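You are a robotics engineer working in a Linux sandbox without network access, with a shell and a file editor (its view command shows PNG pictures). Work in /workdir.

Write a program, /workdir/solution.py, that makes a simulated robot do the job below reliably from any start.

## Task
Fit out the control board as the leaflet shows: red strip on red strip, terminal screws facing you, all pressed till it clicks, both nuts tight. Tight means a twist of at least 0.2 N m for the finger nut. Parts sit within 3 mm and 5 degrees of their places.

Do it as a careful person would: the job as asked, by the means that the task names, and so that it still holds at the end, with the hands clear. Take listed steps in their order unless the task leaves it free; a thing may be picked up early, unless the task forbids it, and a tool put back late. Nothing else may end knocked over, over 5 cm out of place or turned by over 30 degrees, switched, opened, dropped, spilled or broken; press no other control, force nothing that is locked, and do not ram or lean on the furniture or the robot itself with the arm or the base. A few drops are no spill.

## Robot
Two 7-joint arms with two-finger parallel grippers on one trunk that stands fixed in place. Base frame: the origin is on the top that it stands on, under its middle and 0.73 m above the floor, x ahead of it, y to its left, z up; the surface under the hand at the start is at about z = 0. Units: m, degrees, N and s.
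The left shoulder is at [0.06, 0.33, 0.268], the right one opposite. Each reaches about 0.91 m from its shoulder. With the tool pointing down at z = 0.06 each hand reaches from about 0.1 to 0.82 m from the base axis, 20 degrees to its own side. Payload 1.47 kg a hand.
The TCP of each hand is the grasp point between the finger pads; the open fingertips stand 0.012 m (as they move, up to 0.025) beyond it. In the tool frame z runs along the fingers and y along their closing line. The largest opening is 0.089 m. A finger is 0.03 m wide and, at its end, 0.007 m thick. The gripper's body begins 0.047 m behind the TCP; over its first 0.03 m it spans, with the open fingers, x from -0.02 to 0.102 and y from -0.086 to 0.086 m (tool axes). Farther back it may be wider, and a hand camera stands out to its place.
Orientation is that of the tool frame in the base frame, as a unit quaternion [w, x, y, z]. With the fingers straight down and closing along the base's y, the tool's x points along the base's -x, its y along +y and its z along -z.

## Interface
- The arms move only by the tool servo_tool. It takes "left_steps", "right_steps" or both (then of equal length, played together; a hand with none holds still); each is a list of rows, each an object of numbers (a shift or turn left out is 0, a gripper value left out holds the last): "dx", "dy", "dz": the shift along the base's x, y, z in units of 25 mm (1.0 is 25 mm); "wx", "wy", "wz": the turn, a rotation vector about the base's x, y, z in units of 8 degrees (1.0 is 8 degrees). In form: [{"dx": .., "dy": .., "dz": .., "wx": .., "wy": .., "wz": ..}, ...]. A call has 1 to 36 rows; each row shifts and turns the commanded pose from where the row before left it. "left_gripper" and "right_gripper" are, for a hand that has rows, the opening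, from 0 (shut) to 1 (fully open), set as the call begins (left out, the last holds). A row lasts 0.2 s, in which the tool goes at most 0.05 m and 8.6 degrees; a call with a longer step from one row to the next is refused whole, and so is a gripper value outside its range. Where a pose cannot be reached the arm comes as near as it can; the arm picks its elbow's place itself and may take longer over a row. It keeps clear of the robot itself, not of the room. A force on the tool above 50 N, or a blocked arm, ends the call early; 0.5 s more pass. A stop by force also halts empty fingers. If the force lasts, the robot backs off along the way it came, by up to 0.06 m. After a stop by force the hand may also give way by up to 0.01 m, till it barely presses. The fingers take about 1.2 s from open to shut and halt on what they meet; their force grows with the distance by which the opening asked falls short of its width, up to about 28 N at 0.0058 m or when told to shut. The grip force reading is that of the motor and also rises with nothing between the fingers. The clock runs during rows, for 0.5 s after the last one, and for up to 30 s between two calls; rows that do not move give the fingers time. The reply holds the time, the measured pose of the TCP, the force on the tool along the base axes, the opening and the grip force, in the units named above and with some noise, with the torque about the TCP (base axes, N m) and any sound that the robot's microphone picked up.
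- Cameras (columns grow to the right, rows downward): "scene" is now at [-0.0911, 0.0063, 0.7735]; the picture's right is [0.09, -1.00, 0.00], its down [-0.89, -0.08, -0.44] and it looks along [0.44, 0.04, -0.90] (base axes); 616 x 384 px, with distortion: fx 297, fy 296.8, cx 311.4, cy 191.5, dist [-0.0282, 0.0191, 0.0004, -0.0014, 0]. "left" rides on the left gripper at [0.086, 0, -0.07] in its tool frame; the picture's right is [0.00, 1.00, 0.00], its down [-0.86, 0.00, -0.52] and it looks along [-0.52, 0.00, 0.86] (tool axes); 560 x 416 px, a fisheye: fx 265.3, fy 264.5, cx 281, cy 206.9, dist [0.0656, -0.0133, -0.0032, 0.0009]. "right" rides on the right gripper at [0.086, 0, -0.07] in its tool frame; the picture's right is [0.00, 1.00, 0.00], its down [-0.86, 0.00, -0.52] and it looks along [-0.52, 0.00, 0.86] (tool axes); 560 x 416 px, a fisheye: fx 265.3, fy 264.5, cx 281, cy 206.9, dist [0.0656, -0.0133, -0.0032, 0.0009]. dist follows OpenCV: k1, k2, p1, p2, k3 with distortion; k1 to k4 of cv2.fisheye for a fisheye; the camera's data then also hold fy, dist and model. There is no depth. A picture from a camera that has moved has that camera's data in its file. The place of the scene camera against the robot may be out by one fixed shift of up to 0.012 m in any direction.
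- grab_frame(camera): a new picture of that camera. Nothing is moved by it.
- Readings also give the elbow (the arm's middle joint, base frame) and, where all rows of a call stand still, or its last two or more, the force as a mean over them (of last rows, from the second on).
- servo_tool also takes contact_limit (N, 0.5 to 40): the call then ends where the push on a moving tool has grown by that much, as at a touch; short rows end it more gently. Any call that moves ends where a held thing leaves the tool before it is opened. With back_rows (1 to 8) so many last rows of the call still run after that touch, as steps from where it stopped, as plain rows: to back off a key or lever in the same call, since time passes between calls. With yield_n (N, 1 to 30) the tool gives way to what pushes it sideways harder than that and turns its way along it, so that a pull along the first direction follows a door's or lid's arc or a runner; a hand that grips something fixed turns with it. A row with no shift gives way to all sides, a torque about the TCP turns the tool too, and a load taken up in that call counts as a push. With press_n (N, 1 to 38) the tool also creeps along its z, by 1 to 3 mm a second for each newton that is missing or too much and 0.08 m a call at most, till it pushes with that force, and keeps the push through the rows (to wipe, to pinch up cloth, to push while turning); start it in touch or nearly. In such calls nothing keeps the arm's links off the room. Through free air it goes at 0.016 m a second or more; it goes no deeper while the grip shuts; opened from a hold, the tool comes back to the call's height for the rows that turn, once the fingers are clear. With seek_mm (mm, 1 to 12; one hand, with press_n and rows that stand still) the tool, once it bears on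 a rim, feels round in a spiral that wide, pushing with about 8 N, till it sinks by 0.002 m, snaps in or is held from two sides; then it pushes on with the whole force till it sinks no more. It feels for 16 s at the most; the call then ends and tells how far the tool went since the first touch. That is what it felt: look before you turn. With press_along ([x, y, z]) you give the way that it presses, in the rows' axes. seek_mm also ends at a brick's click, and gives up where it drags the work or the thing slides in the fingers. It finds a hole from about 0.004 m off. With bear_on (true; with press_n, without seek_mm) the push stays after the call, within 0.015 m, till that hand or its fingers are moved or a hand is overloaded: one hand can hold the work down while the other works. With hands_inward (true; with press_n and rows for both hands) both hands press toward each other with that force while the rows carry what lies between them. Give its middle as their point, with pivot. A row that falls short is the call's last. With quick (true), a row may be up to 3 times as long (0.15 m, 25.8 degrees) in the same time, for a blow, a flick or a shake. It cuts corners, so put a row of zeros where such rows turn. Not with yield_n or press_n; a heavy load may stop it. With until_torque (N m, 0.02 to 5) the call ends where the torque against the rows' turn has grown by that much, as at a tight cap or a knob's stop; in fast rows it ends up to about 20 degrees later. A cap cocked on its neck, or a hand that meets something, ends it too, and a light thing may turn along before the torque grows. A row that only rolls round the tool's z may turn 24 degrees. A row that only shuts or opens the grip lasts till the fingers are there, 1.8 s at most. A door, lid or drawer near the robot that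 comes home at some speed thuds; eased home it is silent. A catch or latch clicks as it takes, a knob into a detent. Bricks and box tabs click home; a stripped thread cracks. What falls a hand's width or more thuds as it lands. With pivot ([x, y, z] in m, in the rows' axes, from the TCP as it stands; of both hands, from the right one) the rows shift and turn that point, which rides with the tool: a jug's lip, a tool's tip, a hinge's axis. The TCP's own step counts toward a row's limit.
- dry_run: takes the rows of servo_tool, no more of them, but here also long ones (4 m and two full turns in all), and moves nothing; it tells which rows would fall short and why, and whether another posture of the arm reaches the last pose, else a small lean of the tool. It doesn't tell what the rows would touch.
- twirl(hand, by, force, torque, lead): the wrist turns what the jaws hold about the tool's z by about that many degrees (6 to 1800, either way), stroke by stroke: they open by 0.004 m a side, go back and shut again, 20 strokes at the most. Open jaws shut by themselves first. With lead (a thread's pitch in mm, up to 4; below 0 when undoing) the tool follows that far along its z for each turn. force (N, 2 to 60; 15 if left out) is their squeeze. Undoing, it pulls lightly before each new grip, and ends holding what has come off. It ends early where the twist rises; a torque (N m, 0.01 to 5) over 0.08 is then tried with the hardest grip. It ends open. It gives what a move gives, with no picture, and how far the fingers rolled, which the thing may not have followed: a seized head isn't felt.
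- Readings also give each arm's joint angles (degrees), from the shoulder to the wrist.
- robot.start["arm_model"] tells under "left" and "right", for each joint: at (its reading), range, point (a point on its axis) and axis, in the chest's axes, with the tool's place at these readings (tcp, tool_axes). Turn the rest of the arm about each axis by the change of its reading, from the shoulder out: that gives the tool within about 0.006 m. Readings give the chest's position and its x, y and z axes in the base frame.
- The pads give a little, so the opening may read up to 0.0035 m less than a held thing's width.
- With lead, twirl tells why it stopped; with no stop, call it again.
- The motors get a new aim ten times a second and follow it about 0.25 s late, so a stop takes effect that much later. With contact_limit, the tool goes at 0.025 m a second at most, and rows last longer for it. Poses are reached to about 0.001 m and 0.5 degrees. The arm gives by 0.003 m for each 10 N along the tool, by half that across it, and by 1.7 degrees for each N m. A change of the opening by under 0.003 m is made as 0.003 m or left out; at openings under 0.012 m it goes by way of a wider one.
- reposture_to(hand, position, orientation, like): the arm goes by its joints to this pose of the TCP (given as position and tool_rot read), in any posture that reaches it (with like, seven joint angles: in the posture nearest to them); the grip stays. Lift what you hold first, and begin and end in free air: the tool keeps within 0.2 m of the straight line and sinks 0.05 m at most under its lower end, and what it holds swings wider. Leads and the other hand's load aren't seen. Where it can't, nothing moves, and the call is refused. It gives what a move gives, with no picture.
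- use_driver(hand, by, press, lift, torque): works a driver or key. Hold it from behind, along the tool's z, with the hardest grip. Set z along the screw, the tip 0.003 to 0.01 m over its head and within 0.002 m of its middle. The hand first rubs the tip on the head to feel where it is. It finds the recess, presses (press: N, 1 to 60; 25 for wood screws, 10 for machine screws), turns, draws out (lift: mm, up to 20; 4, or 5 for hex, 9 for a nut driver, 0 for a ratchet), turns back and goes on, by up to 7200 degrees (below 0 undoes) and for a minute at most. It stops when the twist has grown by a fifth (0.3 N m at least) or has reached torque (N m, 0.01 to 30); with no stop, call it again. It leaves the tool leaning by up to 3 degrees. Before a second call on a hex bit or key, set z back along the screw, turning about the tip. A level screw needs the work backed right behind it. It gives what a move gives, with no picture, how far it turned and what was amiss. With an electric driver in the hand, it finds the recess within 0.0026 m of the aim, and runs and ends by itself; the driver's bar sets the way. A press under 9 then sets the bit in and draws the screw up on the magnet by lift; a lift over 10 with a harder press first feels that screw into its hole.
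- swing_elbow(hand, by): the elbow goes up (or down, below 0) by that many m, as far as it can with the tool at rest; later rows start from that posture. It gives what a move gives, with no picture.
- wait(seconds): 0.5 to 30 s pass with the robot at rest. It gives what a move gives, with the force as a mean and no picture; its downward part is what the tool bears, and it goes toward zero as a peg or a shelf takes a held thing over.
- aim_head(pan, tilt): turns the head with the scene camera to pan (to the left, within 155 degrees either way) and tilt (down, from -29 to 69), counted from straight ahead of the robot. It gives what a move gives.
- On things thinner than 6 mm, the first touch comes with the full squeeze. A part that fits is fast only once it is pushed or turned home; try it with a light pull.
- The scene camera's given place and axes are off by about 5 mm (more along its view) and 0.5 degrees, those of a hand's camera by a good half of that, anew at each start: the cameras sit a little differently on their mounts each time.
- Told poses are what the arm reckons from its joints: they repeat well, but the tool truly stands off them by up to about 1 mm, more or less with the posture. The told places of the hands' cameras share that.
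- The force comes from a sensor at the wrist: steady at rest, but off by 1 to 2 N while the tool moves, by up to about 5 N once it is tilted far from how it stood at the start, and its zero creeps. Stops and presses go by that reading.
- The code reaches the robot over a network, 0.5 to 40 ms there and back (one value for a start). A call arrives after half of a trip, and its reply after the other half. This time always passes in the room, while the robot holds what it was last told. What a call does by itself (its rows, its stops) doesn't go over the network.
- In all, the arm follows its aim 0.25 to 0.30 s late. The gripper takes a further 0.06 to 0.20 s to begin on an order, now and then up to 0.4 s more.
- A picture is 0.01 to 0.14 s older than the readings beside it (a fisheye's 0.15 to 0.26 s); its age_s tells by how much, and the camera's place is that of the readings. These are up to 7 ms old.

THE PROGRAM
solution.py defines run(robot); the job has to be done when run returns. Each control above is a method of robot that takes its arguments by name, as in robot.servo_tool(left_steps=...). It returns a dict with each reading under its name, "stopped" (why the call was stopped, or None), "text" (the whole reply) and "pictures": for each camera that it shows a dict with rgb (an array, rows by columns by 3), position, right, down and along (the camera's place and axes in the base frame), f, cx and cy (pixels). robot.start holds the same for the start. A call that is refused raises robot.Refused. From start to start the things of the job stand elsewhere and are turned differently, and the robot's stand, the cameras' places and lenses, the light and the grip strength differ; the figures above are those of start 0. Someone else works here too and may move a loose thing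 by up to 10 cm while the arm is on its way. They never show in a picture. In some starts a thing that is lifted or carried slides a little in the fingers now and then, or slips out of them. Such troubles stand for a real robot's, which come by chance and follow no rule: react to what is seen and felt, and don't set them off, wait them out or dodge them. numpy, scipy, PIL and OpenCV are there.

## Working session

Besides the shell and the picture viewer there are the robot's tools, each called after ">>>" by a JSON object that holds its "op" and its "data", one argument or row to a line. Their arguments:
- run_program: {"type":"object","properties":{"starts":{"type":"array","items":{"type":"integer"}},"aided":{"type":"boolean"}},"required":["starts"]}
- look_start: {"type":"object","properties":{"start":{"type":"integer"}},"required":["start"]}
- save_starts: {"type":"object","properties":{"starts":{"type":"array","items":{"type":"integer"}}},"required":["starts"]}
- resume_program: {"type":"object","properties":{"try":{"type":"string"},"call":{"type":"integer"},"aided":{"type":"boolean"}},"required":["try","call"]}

Start 0 reads:
time_s: 0.0
left_position: [0.4525, 0.4554, 0.3379]
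left_tool_rot: [0.0, -0.001, 1.0, 0.0]
left_ft_force: [0.0, 0.0, 0.0]
left_wrist_torque: [0.0, 0.0, 0.0]
left_opening: 0.0888
left_grip_force: 0.0
left_joint angles: [-63.7, -17.4, 39.2, 112.3, 11.0, 81.5, 152.6]
left_elbow: [0.068, 0.272, 0.56]
right_position: [0.5025, -0.0345, 0.3423]
right_tool_rot: [0.0, 0.0, 1.0, 0.0]
right_ft_force: [0.0, 0.0, 0.0]
right_wrist_torque: [0.0, 0.0, 0.0]
right_opening: 0.0888
right_grip_force: 0.1
right_joint angles: [11.0, 12.2, 26.4, 84.4, -5.4, 84.7, -142.6]
right_elbow: [0.161, -0.286, 0.5452]
chest position: [-0.0001, -0.0002, 0.2681]
chest axes: [[1.0, 0.0004, 0.0], [-0.0004, 1.0, 0.0], [0.0, 0.0, 1.0]]
head pan, tilt: [5.3, 63.7]
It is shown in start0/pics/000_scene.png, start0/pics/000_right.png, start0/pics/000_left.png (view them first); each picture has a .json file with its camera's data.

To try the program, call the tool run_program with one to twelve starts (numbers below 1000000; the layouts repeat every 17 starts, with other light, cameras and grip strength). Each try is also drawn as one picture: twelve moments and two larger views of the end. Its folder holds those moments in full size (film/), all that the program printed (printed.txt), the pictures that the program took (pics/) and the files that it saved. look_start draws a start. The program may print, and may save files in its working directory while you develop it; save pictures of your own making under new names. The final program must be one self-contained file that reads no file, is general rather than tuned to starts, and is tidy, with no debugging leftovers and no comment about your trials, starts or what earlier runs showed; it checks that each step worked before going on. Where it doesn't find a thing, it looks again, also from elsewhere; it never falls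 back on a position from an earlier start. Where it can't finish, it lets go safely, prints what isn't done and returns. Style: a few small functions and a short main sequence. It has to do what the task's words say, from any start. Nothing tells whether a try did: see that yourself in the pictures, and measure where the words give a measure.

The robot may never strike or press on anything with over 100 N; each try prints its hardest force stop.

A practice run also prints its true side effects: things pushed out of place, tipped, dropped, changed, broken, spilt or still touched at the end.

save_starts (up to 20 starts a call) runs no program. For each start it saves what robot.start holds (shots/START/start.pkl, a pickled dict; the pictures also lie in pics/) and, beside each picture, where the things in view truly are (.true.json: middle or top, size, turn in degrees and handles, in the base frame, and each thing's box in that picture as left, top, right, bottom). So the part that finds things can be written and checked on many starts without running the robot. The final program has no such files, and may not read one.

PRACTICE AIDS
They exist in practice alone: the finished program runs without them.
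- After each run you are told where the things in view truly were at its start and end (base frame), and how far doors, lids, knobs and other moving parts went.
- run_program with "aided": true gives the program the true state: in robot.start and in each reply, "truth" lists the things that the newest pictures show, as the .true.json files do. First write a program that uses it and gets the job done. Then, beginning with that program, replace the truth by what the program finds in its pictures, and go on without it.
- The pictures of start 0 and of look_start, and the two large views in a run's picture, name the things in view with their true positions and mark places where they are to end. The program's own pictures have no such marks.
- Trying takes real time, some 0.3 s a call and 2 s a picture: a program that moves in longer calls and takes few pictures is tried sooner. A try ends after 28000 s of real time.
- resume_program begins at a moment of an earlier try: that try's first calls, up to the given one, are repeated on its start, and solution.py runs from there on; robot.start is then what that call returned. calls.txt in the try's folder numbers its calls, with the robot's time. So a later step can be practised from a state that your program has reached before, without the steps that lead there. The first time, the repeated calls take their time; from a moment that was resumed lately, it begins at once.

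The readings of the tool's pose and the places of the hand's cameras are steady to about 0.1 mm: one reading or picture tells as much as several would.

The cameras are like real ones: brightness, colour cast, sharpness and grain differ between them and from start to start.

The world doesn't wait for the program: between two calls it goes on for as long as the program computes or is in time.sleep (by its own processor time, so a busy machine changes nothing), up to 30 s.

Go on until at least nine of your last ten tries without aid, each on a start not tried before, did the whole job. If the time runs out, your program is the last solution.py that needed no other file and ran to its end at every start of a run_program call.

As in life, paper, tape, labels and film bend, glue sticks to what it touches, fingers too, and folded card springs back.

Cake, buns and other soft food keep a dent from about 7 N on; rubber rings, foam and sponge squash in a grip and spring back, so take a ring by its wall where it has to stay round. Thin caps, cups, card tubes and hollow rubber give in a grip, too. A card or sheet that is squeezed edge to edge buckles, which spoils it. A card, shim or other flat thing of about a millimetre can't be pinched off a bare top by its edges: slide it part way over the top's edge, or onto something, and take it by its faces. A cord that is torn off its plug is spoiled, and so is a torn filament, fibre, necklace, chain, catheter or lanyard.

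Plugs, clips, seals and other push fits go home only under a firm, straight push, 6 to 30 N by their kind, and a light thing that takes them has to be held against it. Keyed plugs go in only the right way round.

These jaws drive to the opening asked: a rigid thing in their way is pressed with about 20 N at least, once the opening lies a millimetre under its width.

```bash
cd /workdir; ls -laR . | head -50; cat start0/pics/*.json; nproc; python3 -c "import cv2, numpy, scipy; print(cv2.__version__, numpy.__version__, scipy.__version__)"; pip list 2>/dev/null
```

```text
.:
total 16
drwxr-xr-x  4 agent agent 4096 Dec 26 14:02 .
drwxr-xr-x 22 root  root  4096 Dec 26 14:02 ..
drwxr-xr-x  2 agent agent 4096 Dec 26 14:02 pics
drwxr-xr-x  3 agent agent 4096 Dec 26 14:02 start0

./pics:
total 8
drwxr-xr-x 2 agent agent 4096 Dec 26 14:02 .
drwxr-xr-x 4 agent agent 4096 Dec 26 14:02 ..

./start0:
total 12
drwxr-xr-x 3 agent agent 4096 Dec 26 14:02 .
drwxr-xr-x 4 agent agent 4096 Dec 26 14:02 ..
drwxr-xr-x 2 agent agent 4096 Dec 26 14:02 pics

./start0/pics:
total 1136
drwxr-xr-x 2 agent agent   4096 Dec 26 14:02 .
drwxr-xr-x 3 agent agent   4096 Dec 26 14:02 ..
-rw-r--r-- 1 agent agent    272 Jan  1  1970 000_left.json
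-rw-r--r-- 1 agent agent 351182 Jan  1  1970 000_left.png
-rw-r--r-- 1 agent agent    274 Jan  1  1970 000_right.json
-rw-r--r-- 1 agent agent 392787 Jan  1  1970 000_right.png
-rw-r--r-- 1 agent agent    277 Jan  1  1970 000_scene.json
-rw-r--r-- 1 agent agent 395590 Jan  1  1970 000_scene.png
{"position": [0.3671, 0.4561, 0.4093], "right": [-0.0018, 1.0, 0.0004], "down": [0.8556, 0.0014, 0.5175], "along": [0.5175, 0.0013, -0.8556], "f": 265.3, "cx": 281.0, "cy": 206.9, "fy": 264.5, "dist": [0.0656, -0.0133, -0.0032, 0.0009], "model": "fisheye", "age_s": 0.221}{"position": [0.4163, -0.0343, 0.4125], "right": [-0.0012, 1.0, -0.0003], "down": [0.8558, 0.0011, 0.5172], "along": [0.5172, 0.0004, -0.8558], "f": 265.3, "cx": 281.0, "cy": 206.9, "fy": 264.5, "dist": [0.0656, -0.0133, -0.0032, 0.0009], "model": "fisheye", "age_s": 0.168}{"position": [-0.0911, 0.0063, 0.7735], "right": [0.0919, -0.9958, 0.0], "down": [-0.8923, -0.0824, -0.4439], "along": [0.442, 0.0408, -0.8961], "f": 297.0, "cx": 311.4, "cy": 191.5, "fy": 296.8, "dist": [-0.0282, 0.0191, 0.0004, -0.0014, 0], "model": "radial", "age_s": 0.029}2
4.12.0 2.3.5 1.16.1
```

View /workdir/start0/pics/000_scene.png

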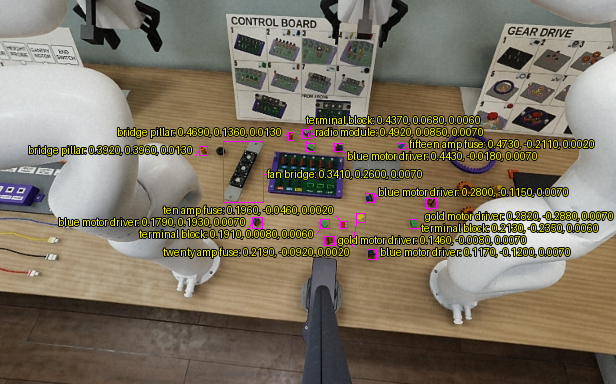

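View /workdir/start0/pics/000_right.png

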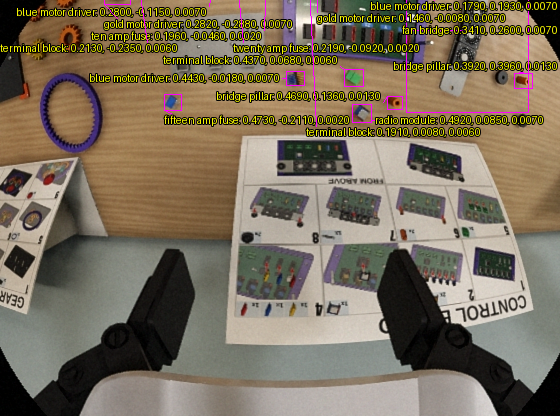

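View /workdir/start0/pics/000_left.png

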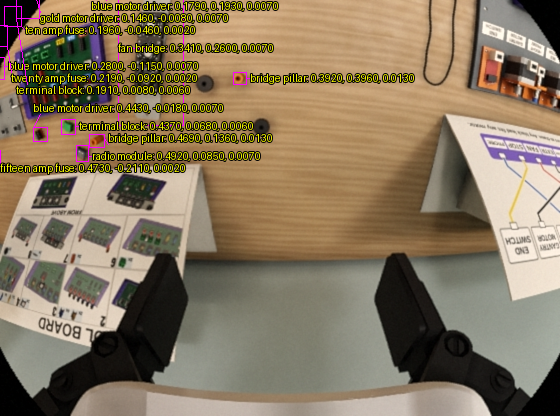

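>>> {"op": "save_starts", "data": {
  "starts": [0,1,2,3,4,5,6,7,8,9,10,11,12,13,14,15,16]
}}

```text
shots/0: start.pkl, pics/000_scene.true.json, pics/000_right.true.json, pics/000_left.true.json
shots/1: start.pkl, pics/000_scene.true.json, pics/000_right.true.json, pics/000_left.true.json
shots/2: start.pkl, pics/000_scene.true.json, pics/000_right.true.json, pics/000_left.true.json
shots/3: start.pkl, pics/000_scene.true.json, pics/000_right.true.json, pics/000_left.true.json
shots/4: start.pkl, pics/000_scene.true.json, pics/000_right.true.json, pics/000_left.true.json
shots/5: start.pkl, pics/000_scene.true.json, pics/000_right.true.json, pics/000_left.true.json
shots/6: start.pkl, pics/000_scene.true.json, pics/000_right.true.json, pics/000_left.true.json
shots/7: start.pkl, pics/000_scene.true.json, pics/000_right.true.json, pics/000_left.true.json
shots/8: start.pkl, pics/000_scene.true.json, pics/000_right.true.json, pics/000_left.true.json
shots/9: start.pkl, pics/000_scene.true.json, pics/000_right.true.json, pics/000_left.true.json
shots/10: start.pkl, pics/000_scene.true.json, pics/000_right.true.json, pics/000_left.true.json
shots/11: start.pkl, pics/000_scene.true.json, pics/000_right.true.json, pics/000_left.true.json
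shots/12: start.pkl, pics/000_scene.true.json, pics/000_right.true.json, pics/000_left.true.json
shots/13: start.pkl, pics/000_scene.true.json, pics/000_right.true.json, pics/000_left.true.json
shots/14: start.pkl, pics/000_scene.true.json, pics/000_right.true.json, pics/000_left.true.json
shots/15: start.pkl, pics/000_scene.true.json, pics/000_right.true.json, pics/000_left.true.json
shots/16: start.pkl, pics/000_scene.true.json, pics/000_right.true.json, pics/000_left.true.json
```

```bash
cd /workdir; ls -R shots | head -30; ls pics | head; free -g; python3 --version; python3 -c "import matplotlib" ; python3 -c "import mujoco"; python3 -c "import sklearn"; python3 -c "import torch"; which gcc g++ cc
```

```text
shots:
0
1
10
11
12
13
14
15
16
2
3
4
5
6
7
8
9

shots/0:
pics
start.pkl

shots/0/pics:
000_left.json
000_left.png
000_left.true.json
000_right.json
000_right.png
000_right.true.json
               total        used        free      shared  buff/cache   available
Mem:               3           0           3           0           0           3
Swap:              0           0           0
Python 3.13.15Traceback (most recent call last):
  File "<string>", line 1, in <module>
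    import matplotlib
ModuleNotFoundError: No module named 'matplotlib'
Traceback (most recent call last):
  File "<string>", line 1, in <module>
    import sklearn
ModuleNotFoundError: No module named 'sklearn'
Traceback (most recent call last):
  File "<string>", line 1, in <module>
    import torch
ModuleNotFoundError: No module named 'torch'
which: no gcc in (/usr/local/sbin:/usr/local/bin:/usr/sbin:/usr/bin:/sbin:/bin)
which: no g++ in (/usr/local/sbin:/usr/local/bin:/usr/sbin:/usr/bin:/sbin:/bin)
which: no cc in (/usr/local/sbin:/usr/local/bin:/usr/sbin:/usr/bin:/sbin:/bin)
```

```bash
cd /workdir; cat shots/0/pics/000_scene.true.json; echo; python3 -c "
import pickle
s=pickle.load(open('shots/0/start.pkl','rb'))
for k,v in s.items():
    if k=='pictures':
        for c,p in v.items(): print(c,{a:(b if a!='rgb' else b.shape) for a,b in p.items()})
    else: print(k,v)
"
```

```text
{"time_s": 0.0, "things": [{"name": "bridge pillar", "centre": [0.392, 0.396, 0.013], "size": [0.014, 0.014, 0.026], "yaw": 100.0, "tilt": 0, "foot_top_z": [0.0, 0.026], "box": [199, 146, 207, 155]}, {"name": "bridge pillar", "centre": [0.469, 0.136, 0.013], "size": [0.014, 0.014, 0.026], "yaw": -34.0, "tilt": 0, "foot_top_z": [0.0, 0.026], "box": [288, 132, 293, 140]}, {"name": "fan bridge", "centre": [0.341, 0.26, 0.007], "size": [0.212, 0.044, 0.014], "yaw": -12.0, "tilt": 0, "foot_top_z": [0.0, 0.014], "box": [223, 141, 263, 202]}, {"name": "blue motor driver", "centre": [0.179, 0.193, 0.007], "size": [0.015, 0.02, 0.023], "yaw": 58.0, "tilt": 102, "foot_top_z": [-0.003, 0.017], "box": [252, 217, 262, 228]}, {"name": "blue motor driver", "centre": [0.443, -0.018, 0.007], "size": [0.015, 0.02, 0.023], "yaw": -76.0, "tilt": 102, "foot_top_z": [-0.003, 0.017], "box": [334, 143, 343, 151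]}, {"name": "blue motor driver", "centre": [0.117, -0.12, 0.007], "size": [0.015, 0.02, 0.023], "yaw": 14.0, "tilt": 102, "foot_top_z": [-0.003, 0.017], "box": [367, 249, 376, 259]}, {"name": "blue motor driver", "centre": [0.28, -0.115, 0.007], "size": [0.015, 0.02, 0.023], "yaw": 111.0, "tilt": 102, "foot_top_z": [-0.003, 0.017], "box": [365, 193, 374, 202]}, {"name": "gold motor driver", "centre": [0.282, -0.288, 0.007], "size": [0.015, 0.02, 0.023], "yaw": 57.0, "tilt": 102, "foot_top_z": [-0.003, 0.017], "box": [426, 198, 436, 208]}, {"name": "gold motor driver", "centre": [0.146, -0.008, 0.007], "size": [0.015, 0.02, 0.023], "yaw": -76.0, "tilt": 102, "foot_top_z": [-0.003, 0.017], "box": [324, 236, 334, 245]}, {"name": "radio module", "centre": [0.492, 0.085, 0.007], "size": [0.02, 0.02, 0.014], "yaw": 147.0, "tilt": 0, "foot_top_z": [0.0, 0.014], "box": [302, 129, 311, 138]}, {"name": "ten amp fuse", "centre": [0.196, -0.046, 0.002], "size": [0.005, 0.019, 0.019], "yaw": -86.0, "tilt": 88, "foot_top_z": [-0.001, 0.005], "box": [340, 221, 347, 228]}, {"name": "fifteen amp fuse", "centre": [0.473, -0.211, 0.002], "size": [0.005, 0.019, 0.019], "yaw": 52.0, "tilt": 88, "foot_top_z": [-0.001, 0.005], "box": [397, 143, 405, 149]}, {"name": "twenty amp fuse", "centre": [0.219, -0.092, 0.002], "size": [0.005, 0.019, 0.019], "yaw": -130.0, "tilt": 88, "foot_top_z": [-0.001, 0.005], "box": [356, 213, 365, 222]}, {"name": "terminal block", "centre": [0.437, 0.068, 0.006], "size": [0.015, 0.012, 0.021], "yaw": 151.0, "tilt": 90, "foot_top_z": [0.0, 0.012], "box": [306, 143, 315, 151]}, {"name": "terminal block", "centre": [0.213, -0.235, 0.006], "size": [0.015, 0.012, 0.021], "yaw": 102.0, "tilt": 90, "foot_top_z": [0.0, 0.012], "box": [409, 219, 417, 228]}, {"name": "terminal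 block", "centre": [0.191, 0.008, 0.006], "size": [0.015, 0.012, 0.021], "yaw": 132.0, "tilt": 90, "foot_top_z": [0.0, 0.012], "box": [320, 219, 329, 228]}]}
stopped None
text time_s: 0.0
left_position: [0.4525, 0.4554, 0.3379]
left_tool_rot: [0.0, -0.001, 1.0, 0.0]
left_ft_force: [0.0, 0.0, 0.0]
left_wrist_torque: [0.0, 0.0, 0.0]
left_opening: 0.0888
left_grip_force: 0.0
left_joint angles: [-63.7, -17.4, 39.2, 112.3, 11.0, 81.5, 152.6]
left_elbow: [0.068, 0.272, 0.56]
right_position: [0.5025, -0.0345, 0.3423]
right_tool_rot: [0.0, 0.0, 1.0, 0.0]
right_ft_force: [0.0, 0.0, 0.0]
right_wrist_torque: [0.0, 0.0, 0.0]
right_opening: 0.0888
right_grip_force: 0.1
right_joint angles: [11.0, 12.2, 26.4, 84.4, -5.4, 84.7, -142.6]
right_elbow: [0.161, -0.286, 0.5452]
chest position: [-0.0001, -0.0002, 0.2681]
chest axes: [[1.0, 0.0004, 0.0], [-0.0004, 1.0, 0.0], [0.0, 0.0, 1.0]]
head pan, tilt: [5.3, 63.7]
time_s 0.0
left_position [0.4525, 0.4554, 0.3379]
left_tool_rot [0.0, -0.001, 1.0, 0.0]
left_ft_force [0.0, 0.0, 0.0]
left_wrist_torque [0.0, 0.0, 0.0]
left_opening 0.0888
left_grip_force 0.0
left_joint angles [-63.7, -17.4, 39.2, 112.3, 11.0, 81.5, 152.6]
left_elbow [0.068, 0.272, 0.56]
right_position [0.5025, -0.0345, 0.3423]
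right_tool_rot [0.0, 0.0, 1.0, 0.0]
right_ft_force [0.0, 0.0, 0.0]
right_wrist_torque [0.0, 0.0, 0.0]
right_opening 0.0888
right_grip_force 0.1
right_joint angles [11.0, 12.2, 26.4, 84.4, -5.4, 84.7, -142.6]
right_elbow [0.161, -0.286, 0.5452]
chest position [-0.0001, -0.0002, 0.2681]
chest axes [[1.0, 0.0004, 0.0], [-0.0004, 1.0, 0.0], [0.0, 0.0, 1.0]]
head pan, tilt [5.3, 63.7]
scene {'position': array([-0.0911,  0.0063,  0.7735]), 'right': array([ 0.0919, -0.9958,  0.    ]), 'down': array([-0.8923, -0.0824, -0.4439]), 'along': array([ 0.442 ,  0.0408, -0.8961]), 'f': 297.0, 'cx': 311.4, 'cy': 191.5, 'fy': 296.8, 'dist': array([-0.0282,  0.0191,  0.0004, -0.0014,  0.    ]), 'model': 'radial', 'age_s': 0.029, 'rgb': (384, 616, 3)}
right {'position': array([ 0.4163, -0.0343,  0.4125]), 'right': array([-1.2e-03,  1.0e+00, -3.0e-04]), 'down': array([0.8558, 0.0011, 0.5172]), 'along': array([ 5.172e-01,  4.000e-04, -8.558e-01]), 'f': 265.3, 'cx': 281.0, 'cy': 206.9, 'fy': 264.5, 'dist': array([ 0.0656, -0.0133, -0.0032,  0.0009]), 'model': 'fisheye', 'age_s': 0.168, 'rgb': (416, 560, 3)}
left {'position': array([0.3671, 0.4561, 0.4093]), 'right': array([-1.8e-03,  1.0e+00,  4.0e-04]), 'down': array([0.8556, 0.0014, 0.5175]), 'along': array([ 0.5175,  0.0013, -0.8556]), 'f': 265.3, 'cx': 281.0, 'cy': 206.9, 'fy': 264.5, 'dist': array([ 0.0656, -0.0133, -0.0032,  0.0009]), 'model': 'fisheye', 'age_s': 0.221, 'rgb': (416, 560, 3)}
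arm_model {'left': {'at': [-63.71, -17.38, 39.17, 112.27, 11.0, 81.54, 152.55], 'range': [[-175.0, 175.0], [-116.0, 118.0], [-175.0, 175.0], [-3.0, 181.0], [-175.0, 175.0], [-95.0, 178.0], [-175.0, 175.0]], 'point': [[0.06, 0.33, 0.0], [0.06, 0.33, 0.0], [0.0212, 0.2515, 0.2797], [0.0682, 0.2717, 0.2918], [0.3855, 0.4201, 0.3166], [0.3855, 0.4201, 0.3166], [0.4529, 0.4551, 0.2196]], 'axis': [[0.0, 0.0, -1.0], [-0.8965, 0.443, 0.0], [0.1323, 0.2678, -0.9543], [-0.4281, 0.8838, 0.1887], [-0.8775, -0.4565, 0.1473], [-0.4615, 0.8871, 0.0], [0.0002, 0.0001, 1.0]], 'slides': [False, False, False, False, False, False, False], 'tcp': [0.4528, 0.4551, 0.0698], 'tool_axes': [[-1.0, -0.0007, 0.0002], [-0.0007, 1.0, -0.0001], [-0.0002, -0.0001, -1.0]]}, 'right': {'at': [11.03, 12.18, 26.4, 84.43, -5.41, 84.71, -142.6], 'range': [[-175.0, 175.0], [-116.0, 118.0], [-175.0, 175.0], [-3.0, 181.0], [-175.0, 175.0], [-95.0, 178.0], [-175.0, 175.0]], 'point': [[0.06, -0.33, 0.0], [0.06, -0.33, 0.0], [0.1207, -0.3182, 0.2864], [0.1613, -0.2865, 0.2765], [0.4423, -0.0807, 0.3214], [0.4423, -0.0807, 0.3214], [0.5026, -0.0346, 0.2244]], 'axis': [[0.0, 0.0, 1.0], [-0.1913, 0.9815, 0.0], [0.207, 0.0404, 0.9775], [-0.5979, 0.796, 0.0938], [0.7908, 0.605, -0.0932], [-0.6076, 0.7942, 0.0], [-0.0008, -0.0006, -1.0]], 'slides': [False, False, False, False, False, False, False], 'tcp': [0.5025, -0.0347, 0.0746], 'tool_axes': [[-1.0, -0.0002, 0.0008], [-0.0002, 1.0, -0.0006], [-0.0008, -0.0006, -1.0]]}}
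```

```bash
cd /workdir; mkdir -p v; python3 -c "
import cv2
im=cv2.imread('shots/0/pics/000_scene.png')
cv2.imwrite('v/a.png',cv2.resize(im[0:290,160:480],None,fx=4,fy=4,interpolation=cv2.INTER_CUBIC))
im=cv2.imread('shots/0/pics/000_right.png')
cv2.imwrite('v/b.png',cv2.resize(im[::-1,::-1][60:416,0:420],None,fx=3,fy=3,interpolation=cv2.INTER_CUBIC))
"
```

```text
(no output)
```

View /workdir/v/a.png

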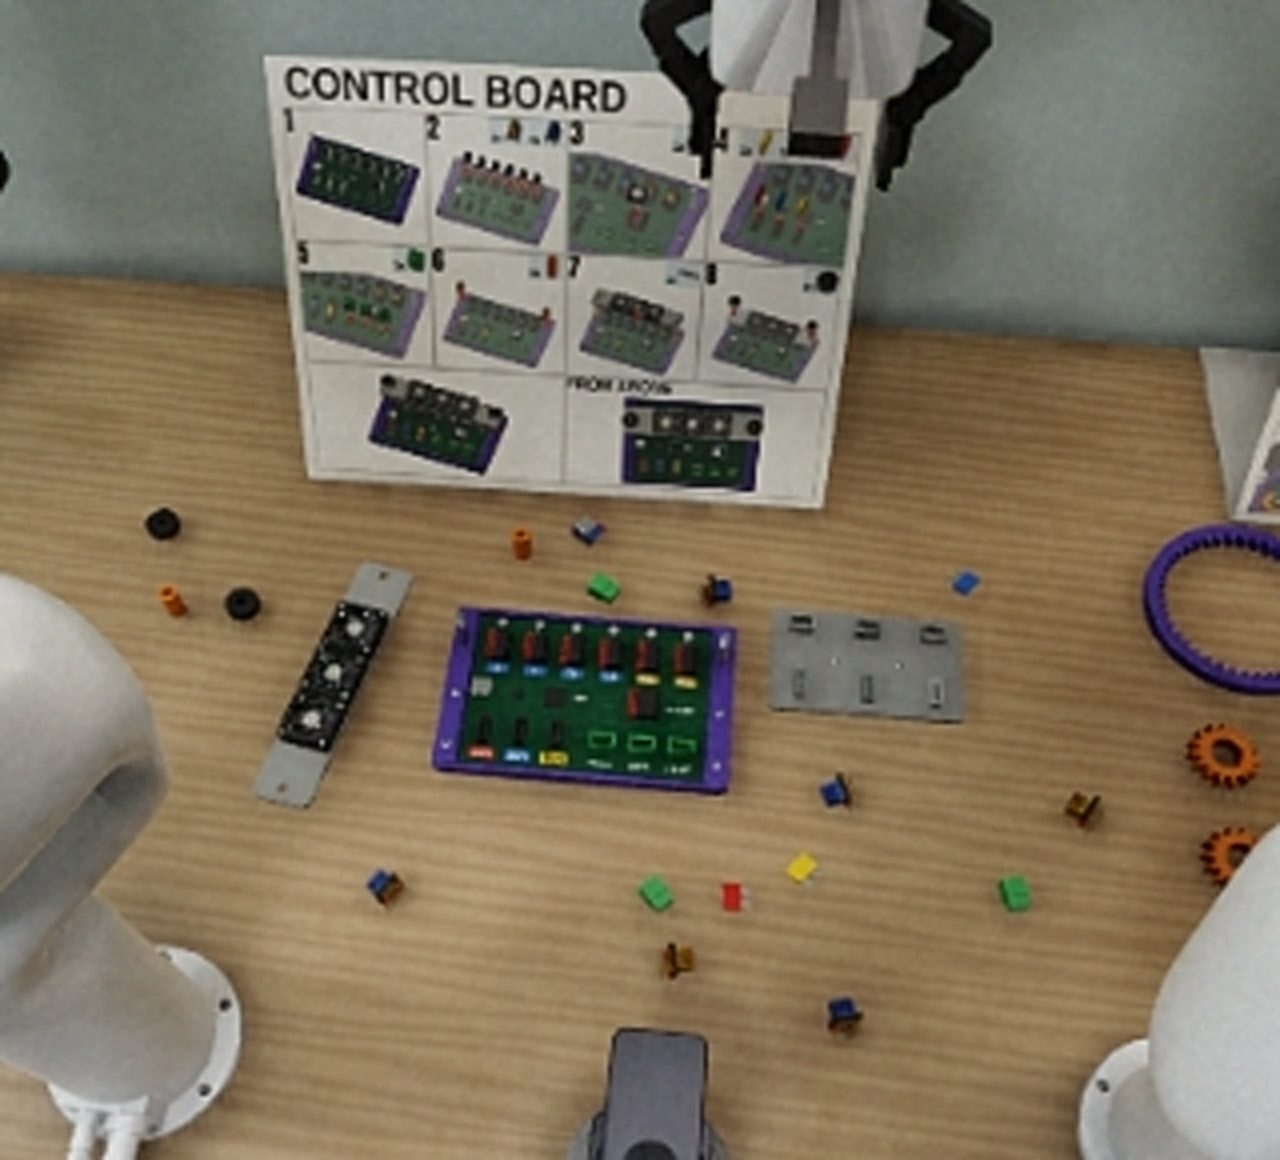

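View /workdir/v/b.png

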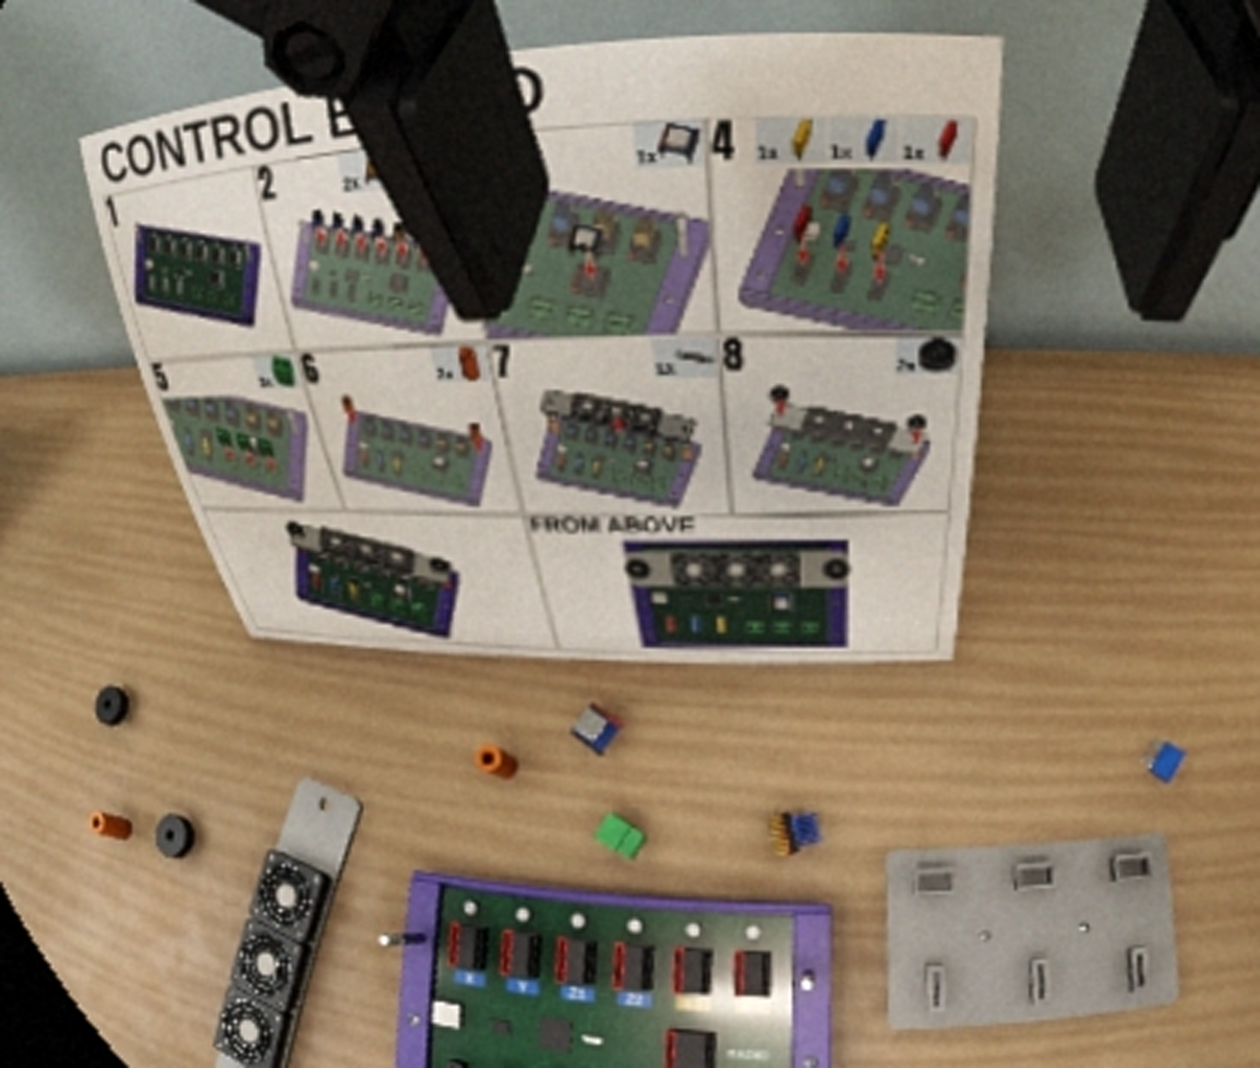

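```bash
cd /workdir; python3 -c "
import cv2, numpy as np
for g in range(3):
    ims=[]
    for s in range(g*6,min(17,g*6+6)):
        im=cv2.imread(f'shots/{s}/pics/000_scene.png')
        im=cv2.resize(im[0:310,130:500],None,fx=1.8,fy=1.8,interpolation=cv2.INTER_CUBIC)
        cv2.putText(im,str(s),(10,30),0,1,(0,0,255),2)
        ims.append(im)
    while len(ims)<6: ims.append(ims[0]*0)
    cv2.imwrite(f'v/g{g}.png',np.vstack([np.hstack(ims[:3]),np.hstack(ims[3:])]))
"
python3 - <<'E'
import json,collections,pickle
for s in range(17):
    T={}
    for c in ['scene','left','right']:
        for t in json.load(open(f'/workdir/shots/{s}/pics/000_{c}.true.json'))['things']:
            T[(t['name'],tuple(t['centre']))]=t
    st=pickle.load(open(f'/workdir/shots/{s}/start.pkl','rb'))
    print(s,len(T),st['left_position'],st['right_position'],st['head pan, tilt'],st['scene']['position'] if 'scene' in st else '')
    print('   ',' | '.join(f"{t['name'][:4]}{t['name'].split()[-1][:3]} {t['centre'][0]:.2f},{t['centre'][1]:.2f} t{t['tilt']}" for t in T.values()))
E
```

```text
0 16 [0.4525, 0.4554, 0.3379] [0.5025, -0.0345, 0.3423] [5.3, 63.7] 
    bridpil 0.39,0.40 t0 | bridpil 0.47,0.14 t0 | fan bri 0.34,0.26 t0 | bluedri 0.18,0.19 t102 | bluedri 0.44,-0.02 t102 | bluedri 0.12,-0.12 t102 | bluedri 0.28,-0.12 t102 | golddri 0.28,-0.29 t102 | golddri 0.15,-0.01 t102 | radimod 0.49,0.09 t0 | ten fus 0.20,-0.05 t88 | fiftfus 0.47,-0.21 t88 | twenfus 0.22,-0.09 t88 | termblo 0.44,0.07 t90 | termblo 0.21,-0.23 t90 | termblo 0.19,0.01 t90
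1 16 [0.3749, 0.1141, 0.3218] [0.4047, -0.2249, 0.2966] [1.0, 63.2] 
    bridpil 0.13,0.13 t0 | bridpil 0.53,0.23 t0 | fan bri 0.30,0.20 t0 | bluedri 0.33,-0.33 t102 | bluedri 0.22,-0.07 t102 | bluedri 0.20,0.10 t102 | bluedri 0.12,0.07 t102 | golddri 0.14,-0.26 t102 | golddri 0.18,-0.06 t102 | radimod 0.31,0.35 t0 | ten fus 0.20,-0.32 t88 | fiftfus 0.39,-0.19 t88 | twenfus 0.48,-0.31 t88 | termblo 0.19,0.00 t90 | termblo 0.43,0.09 t90 | termblo 0.30,-0.22 t90
2 16 [0.3586, 0.2921, 0.3652] [0.5302, -0.0353, 0.2736] [-1.1, 64.7] 
    bridpil 0.19,0.31 t0 | bridpil 0.21,-0.04 t0 | fan bri 0.37,0.22 t0 | bluedri 0.29,-0.14 t102 | bluedri 0.42,-0.02 t97 | bluedri 0.24,-0.36 t102 | bluedri 0.11,0.03 t102 | golddri 0.43,-0.32 t102 | golddri 0.17,-0.18 t102 | radimod 0.44,0.29 t0 | ten fus 0.19,-0.23 t88 | fiftfus 0.27,-0.25 t88 | twenfus 0.47,0.04 t88 | termblo 0.34,0.14 t90 | termblo 0.15,-0.25 t90 | termblo 0.23,0.05 t90
3 16 [0.4621, -0.0313, 0.2686] [0.3984, -0.3937, 0.3432] [0.8, 66.3] 
    bridpil 0.14,-0.05 t0 | bridpil 0.35,0.10 t0 | fan bri 0.25,0.17 t0 | bluedri 0.12,0.06 t102 | bluedri 0.10,-0.02 t102 | bluedri 0.21,0.12 t102 | bluedri 0.32,0.05 t94 | golddri 0.30,-0.34 t102 | golddri 0.27,-0.40 t102 | radimod 0.09,0.16 t0 | ten fus 0.17,-0.18 t88 | fiftfus 0.37,-0.19 t88 | twenfus 0.13,-0.25 t88 | termblo 0.17,-0.22 t90 | termblo 0.37,-0.09 t90 | termblo 0.08,-0.14 t90
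4 16 [0.4487, 0.3745, 0.2933] [0.384, -0.0751, 0.3388] [3.8, 64.2] 
    bridpil 0.41,0.27 t0 | bridpil 0.44,0.21 t0 | fan bri 0.31,0.33 t0 | bluedri 0.12,0.11 t102 | bluedri 0.46,-0.17 t102 | bluedri 0.17,-0.20 t102 | bluedri 0.15,0.04 t102 | golddri 0.45,0.14 t102 | golddri 0.24,-0.01 t102 | radimod 0.17,0.19 t0 | ten fus 0.38,-0.06 t88 | fiftfus 0.18,-0.15 t88 | twenfus 0.07,0.05 t88 | termblo 0.21,0.12 t90 | termblo 0.45,0.09 t90 | termblo 0.41,-0.24 t90
5 16 [0.4217, 0.1909, 0.3149] [0.4269, -0.1793, 0.2569] [9.9, 62.9] 
    bridpil 0.33,0.13 t0 | bridpil 0.44,0.33 t0 | fan bri 0.26,0.34 t0 | bluedri 0.23,-0.26 t102 | bluedri 0.25,-0.15 t102 | bluedri 0.15,0.06 t102 | bluedri 0.14,0.10 t102 | golddri 0.27,-0.36 t102 | golddri 0.41,-0.06 t102 | radimod 0.11,-0.07 t0 | ten fus 0.21,-0.38 t88 | fiftfus 0.17,-0.11 t88 | twenfus 0.20,0.13 t88 | termblo 0.23,-0.21 t90 | termblo 0.37,-0.03 t90 | termblo 0.48,-0.31 t90
6 16 [0.4404, 0.1404, 0.2833] [0.4142, -0.2068, 0.2869] [2.0, 61.2] 
    bridpil 0.22,0.13 t0 | bridpil 0.58,0.24 t0 | fan bri 0.28,0.27 t0 | bluedri 0.29,-0.13 t102 | bluedri 0.16,-0.02 t102 | bluedri 0.32,-0.17 t102 | bluedri 0.22,-0.17 t102 | golddri 0.48,-0.01 t102 | golddri 0.25,-0.23 t102 | radimod 0.36,0.28 t0 | ten fus 0.24,0.05 t88 | fiftfus 0.31,-0.28 t88 | twenfus 0.49,-0.22 t88 | termblo 0.36,-0.36 t90 | termblo 0.21,-0.09 t90 | termblo 0.21,-0.04 t90
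7 16 [0.5294, 0.0356, 0.2873] [0.3675, -0.2816, 0.3079] [-4.5, 65.3] 
    bridpil 0.40,0.26 t0 | bridpil 0.45,-0.04 t0 | fan bri 0.18,0.04 t0 | bluedri 0.19,-0.43 t102 | bluedri 0.25,-0.24 t102 | bluedri 0.33,-0.29 t102 | bluedri 0.17,-0.14 t102 | golddri 0.28,-0.39 t102 | golddri 0.26,-0.14 t102 | radimod 0.10,0.18 t0 | ten fus 0.44,-0.13 t88 | fiftfus 0.23,-0.13 t88 | twenfus 0.35,-0.49 t88 | termblo 0.27,-0.32 t90 | termblo 0.19,-0.19 t90 | termblo 0.16,-0.26 t90
8 16 [0.3756, 0.1108, 0.3362] [0.409, -0.2162, 0.2857] [-2.3, 61.0] 
    bridpil 0.43,0.20 t0 | bridpil 0.24,0.13 t0 | fan bri 0.29,0.23 t0 | bluedri 0.29,-0.27 t102 | bluedri 0.54,-0.28 t102 | bluedri 0.28,-0.16 t102 | bluedri 0.13,-0.11 t102 | golddri 0.21,0.06 t102 | golddri 0.35,-0.36 t102 | radimod 0.39,0.40 t0 | ten fus 0.43,0.08 t88 | fiftfus 0.20,-0.14 t88 | twenfus 0.27,-0.32 t88 | termblo 0.39,-0.27 t90 | termblo 0.22,-0.29 t90 | termblo 0.49,-0.26 t90
9 16 [0.4067, 0.2211, 0.3151] [0.429, -0.1741, 0.2742] [9.1, 63.6] 
    bridpil 0.23,0.01 t0 | bridpil 0.27,0.24 t0 | fan bri 0.09,0.16 t0 | bluedri 0.51,-0.32 t102 | bluedri 0.45,-0.06 t102 | bluedri 0.09,-0.15 t102 | bluedri 0.22,0.07 t102 | golddri 0.15,-0.02 t102 | golddri 0.23,-0.30 t102 | radimod 0.47,0.07 t0 | ten fus 0.20,-0.09 t88 | fiftfus 0.23,-0.04 t88 | twenfus 0.42,0.10 t88 | termblo 0.29,-0.19 t90 | termblo 0.39,-0.33 t90 | termblo 0.39,-0.12 t90
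10 16 [0.4497, 0.29, 0.3253] [0.3669, -0.1373, 0.3495] [-11.0, 63.5] 
    bridpil 0.34,0.17 t0 | bridpil 0.18,0.08 t0 | fan bri 0.10,0.18 t0 | bluedri 0.42,0.00 t102 | bluedri 0.20,-0.13 t102 | bluedri 0.40,-0.26 t102 | bluedri 0.17,-0.32 t102 | golddri 0.20,-0.20 t102 | golddri 0.17,0.04 t102 | radimod 0.23,0.20 t0 | ten fus 0.38,0.05 t88 | fiftfus 0.17,-0.23 t88 | twenfus 0.10,-0.24 t88 | termblo 0.42,0.08 t90 | termblo 0.24,-0.20 t90 | termblo 0.41,-0.06 t90
11 16 [0.3585, 0.1577, 0.3647] [0.369, -0.1306, 0.3621] [-3.6, 64.4] 
    bridpil 0.45,0.05 t0 | bridpil 0.18,0.07 t0 | fan bri 0.37,0.22 t0 | bluedri 0.22,-0.07 t102 | bluedri 0.21,0.14 t102 | bluedri 0.16,-0.05 t102 | bluedri 0.23,-0.01 t102 | golddri 0.12,0.11 t102 | golddri 0.28,-0.26 t102 | radimod 0.24,0.32 t0 | ten fus 0.48,-0.29 t88 | fiftfus 0.14,-0.11 t88 | twenfus 0.23,-0.19 t88 | termblo 0.09,-0.06 t90 | termblo 0.46,-0.21 t90 | termblo 0.47,-0.07 t90
12 16 [0.3837, 0.0781, 0.2869] [0.2986, -0.6511, 0.2571] [-11.5, 65.2] 
    bridpil 0.31,0.18 t0 | bridpil 0.11,0.15 t0 | fan bri 0.30,0.07 t0 | bluedri 0.06,-0.43 t102 | bluedri 0.41,-0.09 t102 | bluedri 0.09,-0.20 t102 | bluedri 0.45,-0.39 t102 | golddri 0.12,-0.40 t102 | golddri 0.23,-0.38 t102 | radimod 0.16,-0.04 t0 | ten fus 0.20,-0.19 t88 | fiftfus 0.38,-0.49 t88 | twenfus 0.12,-0.05 t88 | termblo 0.16,-0.17 t90 | termblo 0.42,-0.27 t90 | termblo 0.17,-0.33 t90
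13 16 [0.4615, -0.0288, 0.2952] [0.356, -0.2958, 0.3185] [-8.4, 62.8] 
    bridpil 0.28,-0.03 t0 | bridpil 0.37,0.17 t0 | fan bri 0.16,0.10 t0 | bluedri 0.23,-0.18 t102 | bluedri 0.46,-0.25 t102 | bluedri 0.16,-0.19 t102 | bluedri 0.54,-0.44 t102 | golddri 0.25,-0.35 t102 | golddri 0.23,-0.30 t102 | radimod 0.28,0.00 t0 | ten fus 0.17,-0.33 t88 | fiftfus 0.28,-0.41 t88 | twenfus 0.46,-0.15 t88 | termblo 0.42,-0.04 t90 | termblo 0.40,-0.33 t90 | termblo 0.50,-0.40 t90
14 16 [0.3908, 0.0278, 0.3345] [0.4338, -0.3877, 0.2589] [5.1, 61.5] 
    bridpil 0.19,-0.02 t0 | bridpil 0.46,0.04 t0 | fan bri 0.34,0.21 t0 | bluedri 0.18,-0.22 t102 | bluedri 0.26,-0.36 t102 | bluedri 0.46,-0.10 t102 | bluedri 0.53,-0.23 t102 | golddri 0.10,-0.23 t102 | golddri 0.20,-0.32 t102 | radimod 0.46,0.09 t0 | ten fus 0.24,-0.09 t88 | fiftfus 0.22,-0.23 t88 | twenfus 0.44,-0.14 t96 | termblo 0.23,-0.04 t90 | termblo 0.47,-0.20 t90 | termblo 0.46,0.00 t90
15 16 [0.3807, 0.0919, 0.2891] [0.4179, -0.1985, 0.2871] [-7.3, 65.4] 
    bridpil 0.46,0.35 t0 | bridpil 0.15,0.27 t0 | fan bri 0.20,0.16 t0 | bluedri 0.29,-0.12 t102 | bluedri 0.15,-0.02 t102 | bluedri 0.42,-0.04 t95 | bluedri 0.47,0.11 t102 | golddri 0.47,-0.21 t102 | golddri 0.26,-0.20 t102 | radimod 0.33,0.26 t0 | ten fus 0.36,0.15 t88 | fiftfus 0.39,-0.19 t88 | twenfus 0.35,-0.33 t88 | termblo 0.22,-0.06 t90 | termblo 0.29,-0.29 t90 | termblo 0.47,-0.04 t90
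16 16 [0.4263, 0.2471, 0.2916] [0.3876, -0.0574, 0.2977] [3.4, 65.8] 
    bridpil 0.09,0.10 t0 | bridpil 0.16,0.11 t0 | fan bri 0.35,0.24 t0 | bluedri 0.10,-0.18 t102 | bluedri 0.32,0.18 t102 | bluedri 0.07,-0.08 t102 | bluedri 0.25,-0.24 t102 | golddri 0.51,-0.32 t102 | golddri 0.19,-0.29 t102 | radimod 0.32,0.35 t0 | ten fus 0.24,0.03 t88 | fiftfus 0.45,-0.03 t88 | twenfus 0.17,0.04 t88 | termblo 0.21,-0.12 t90 | termblo 0.29,-0.16 t90 | termblo 0.49,-0.27 t90
```

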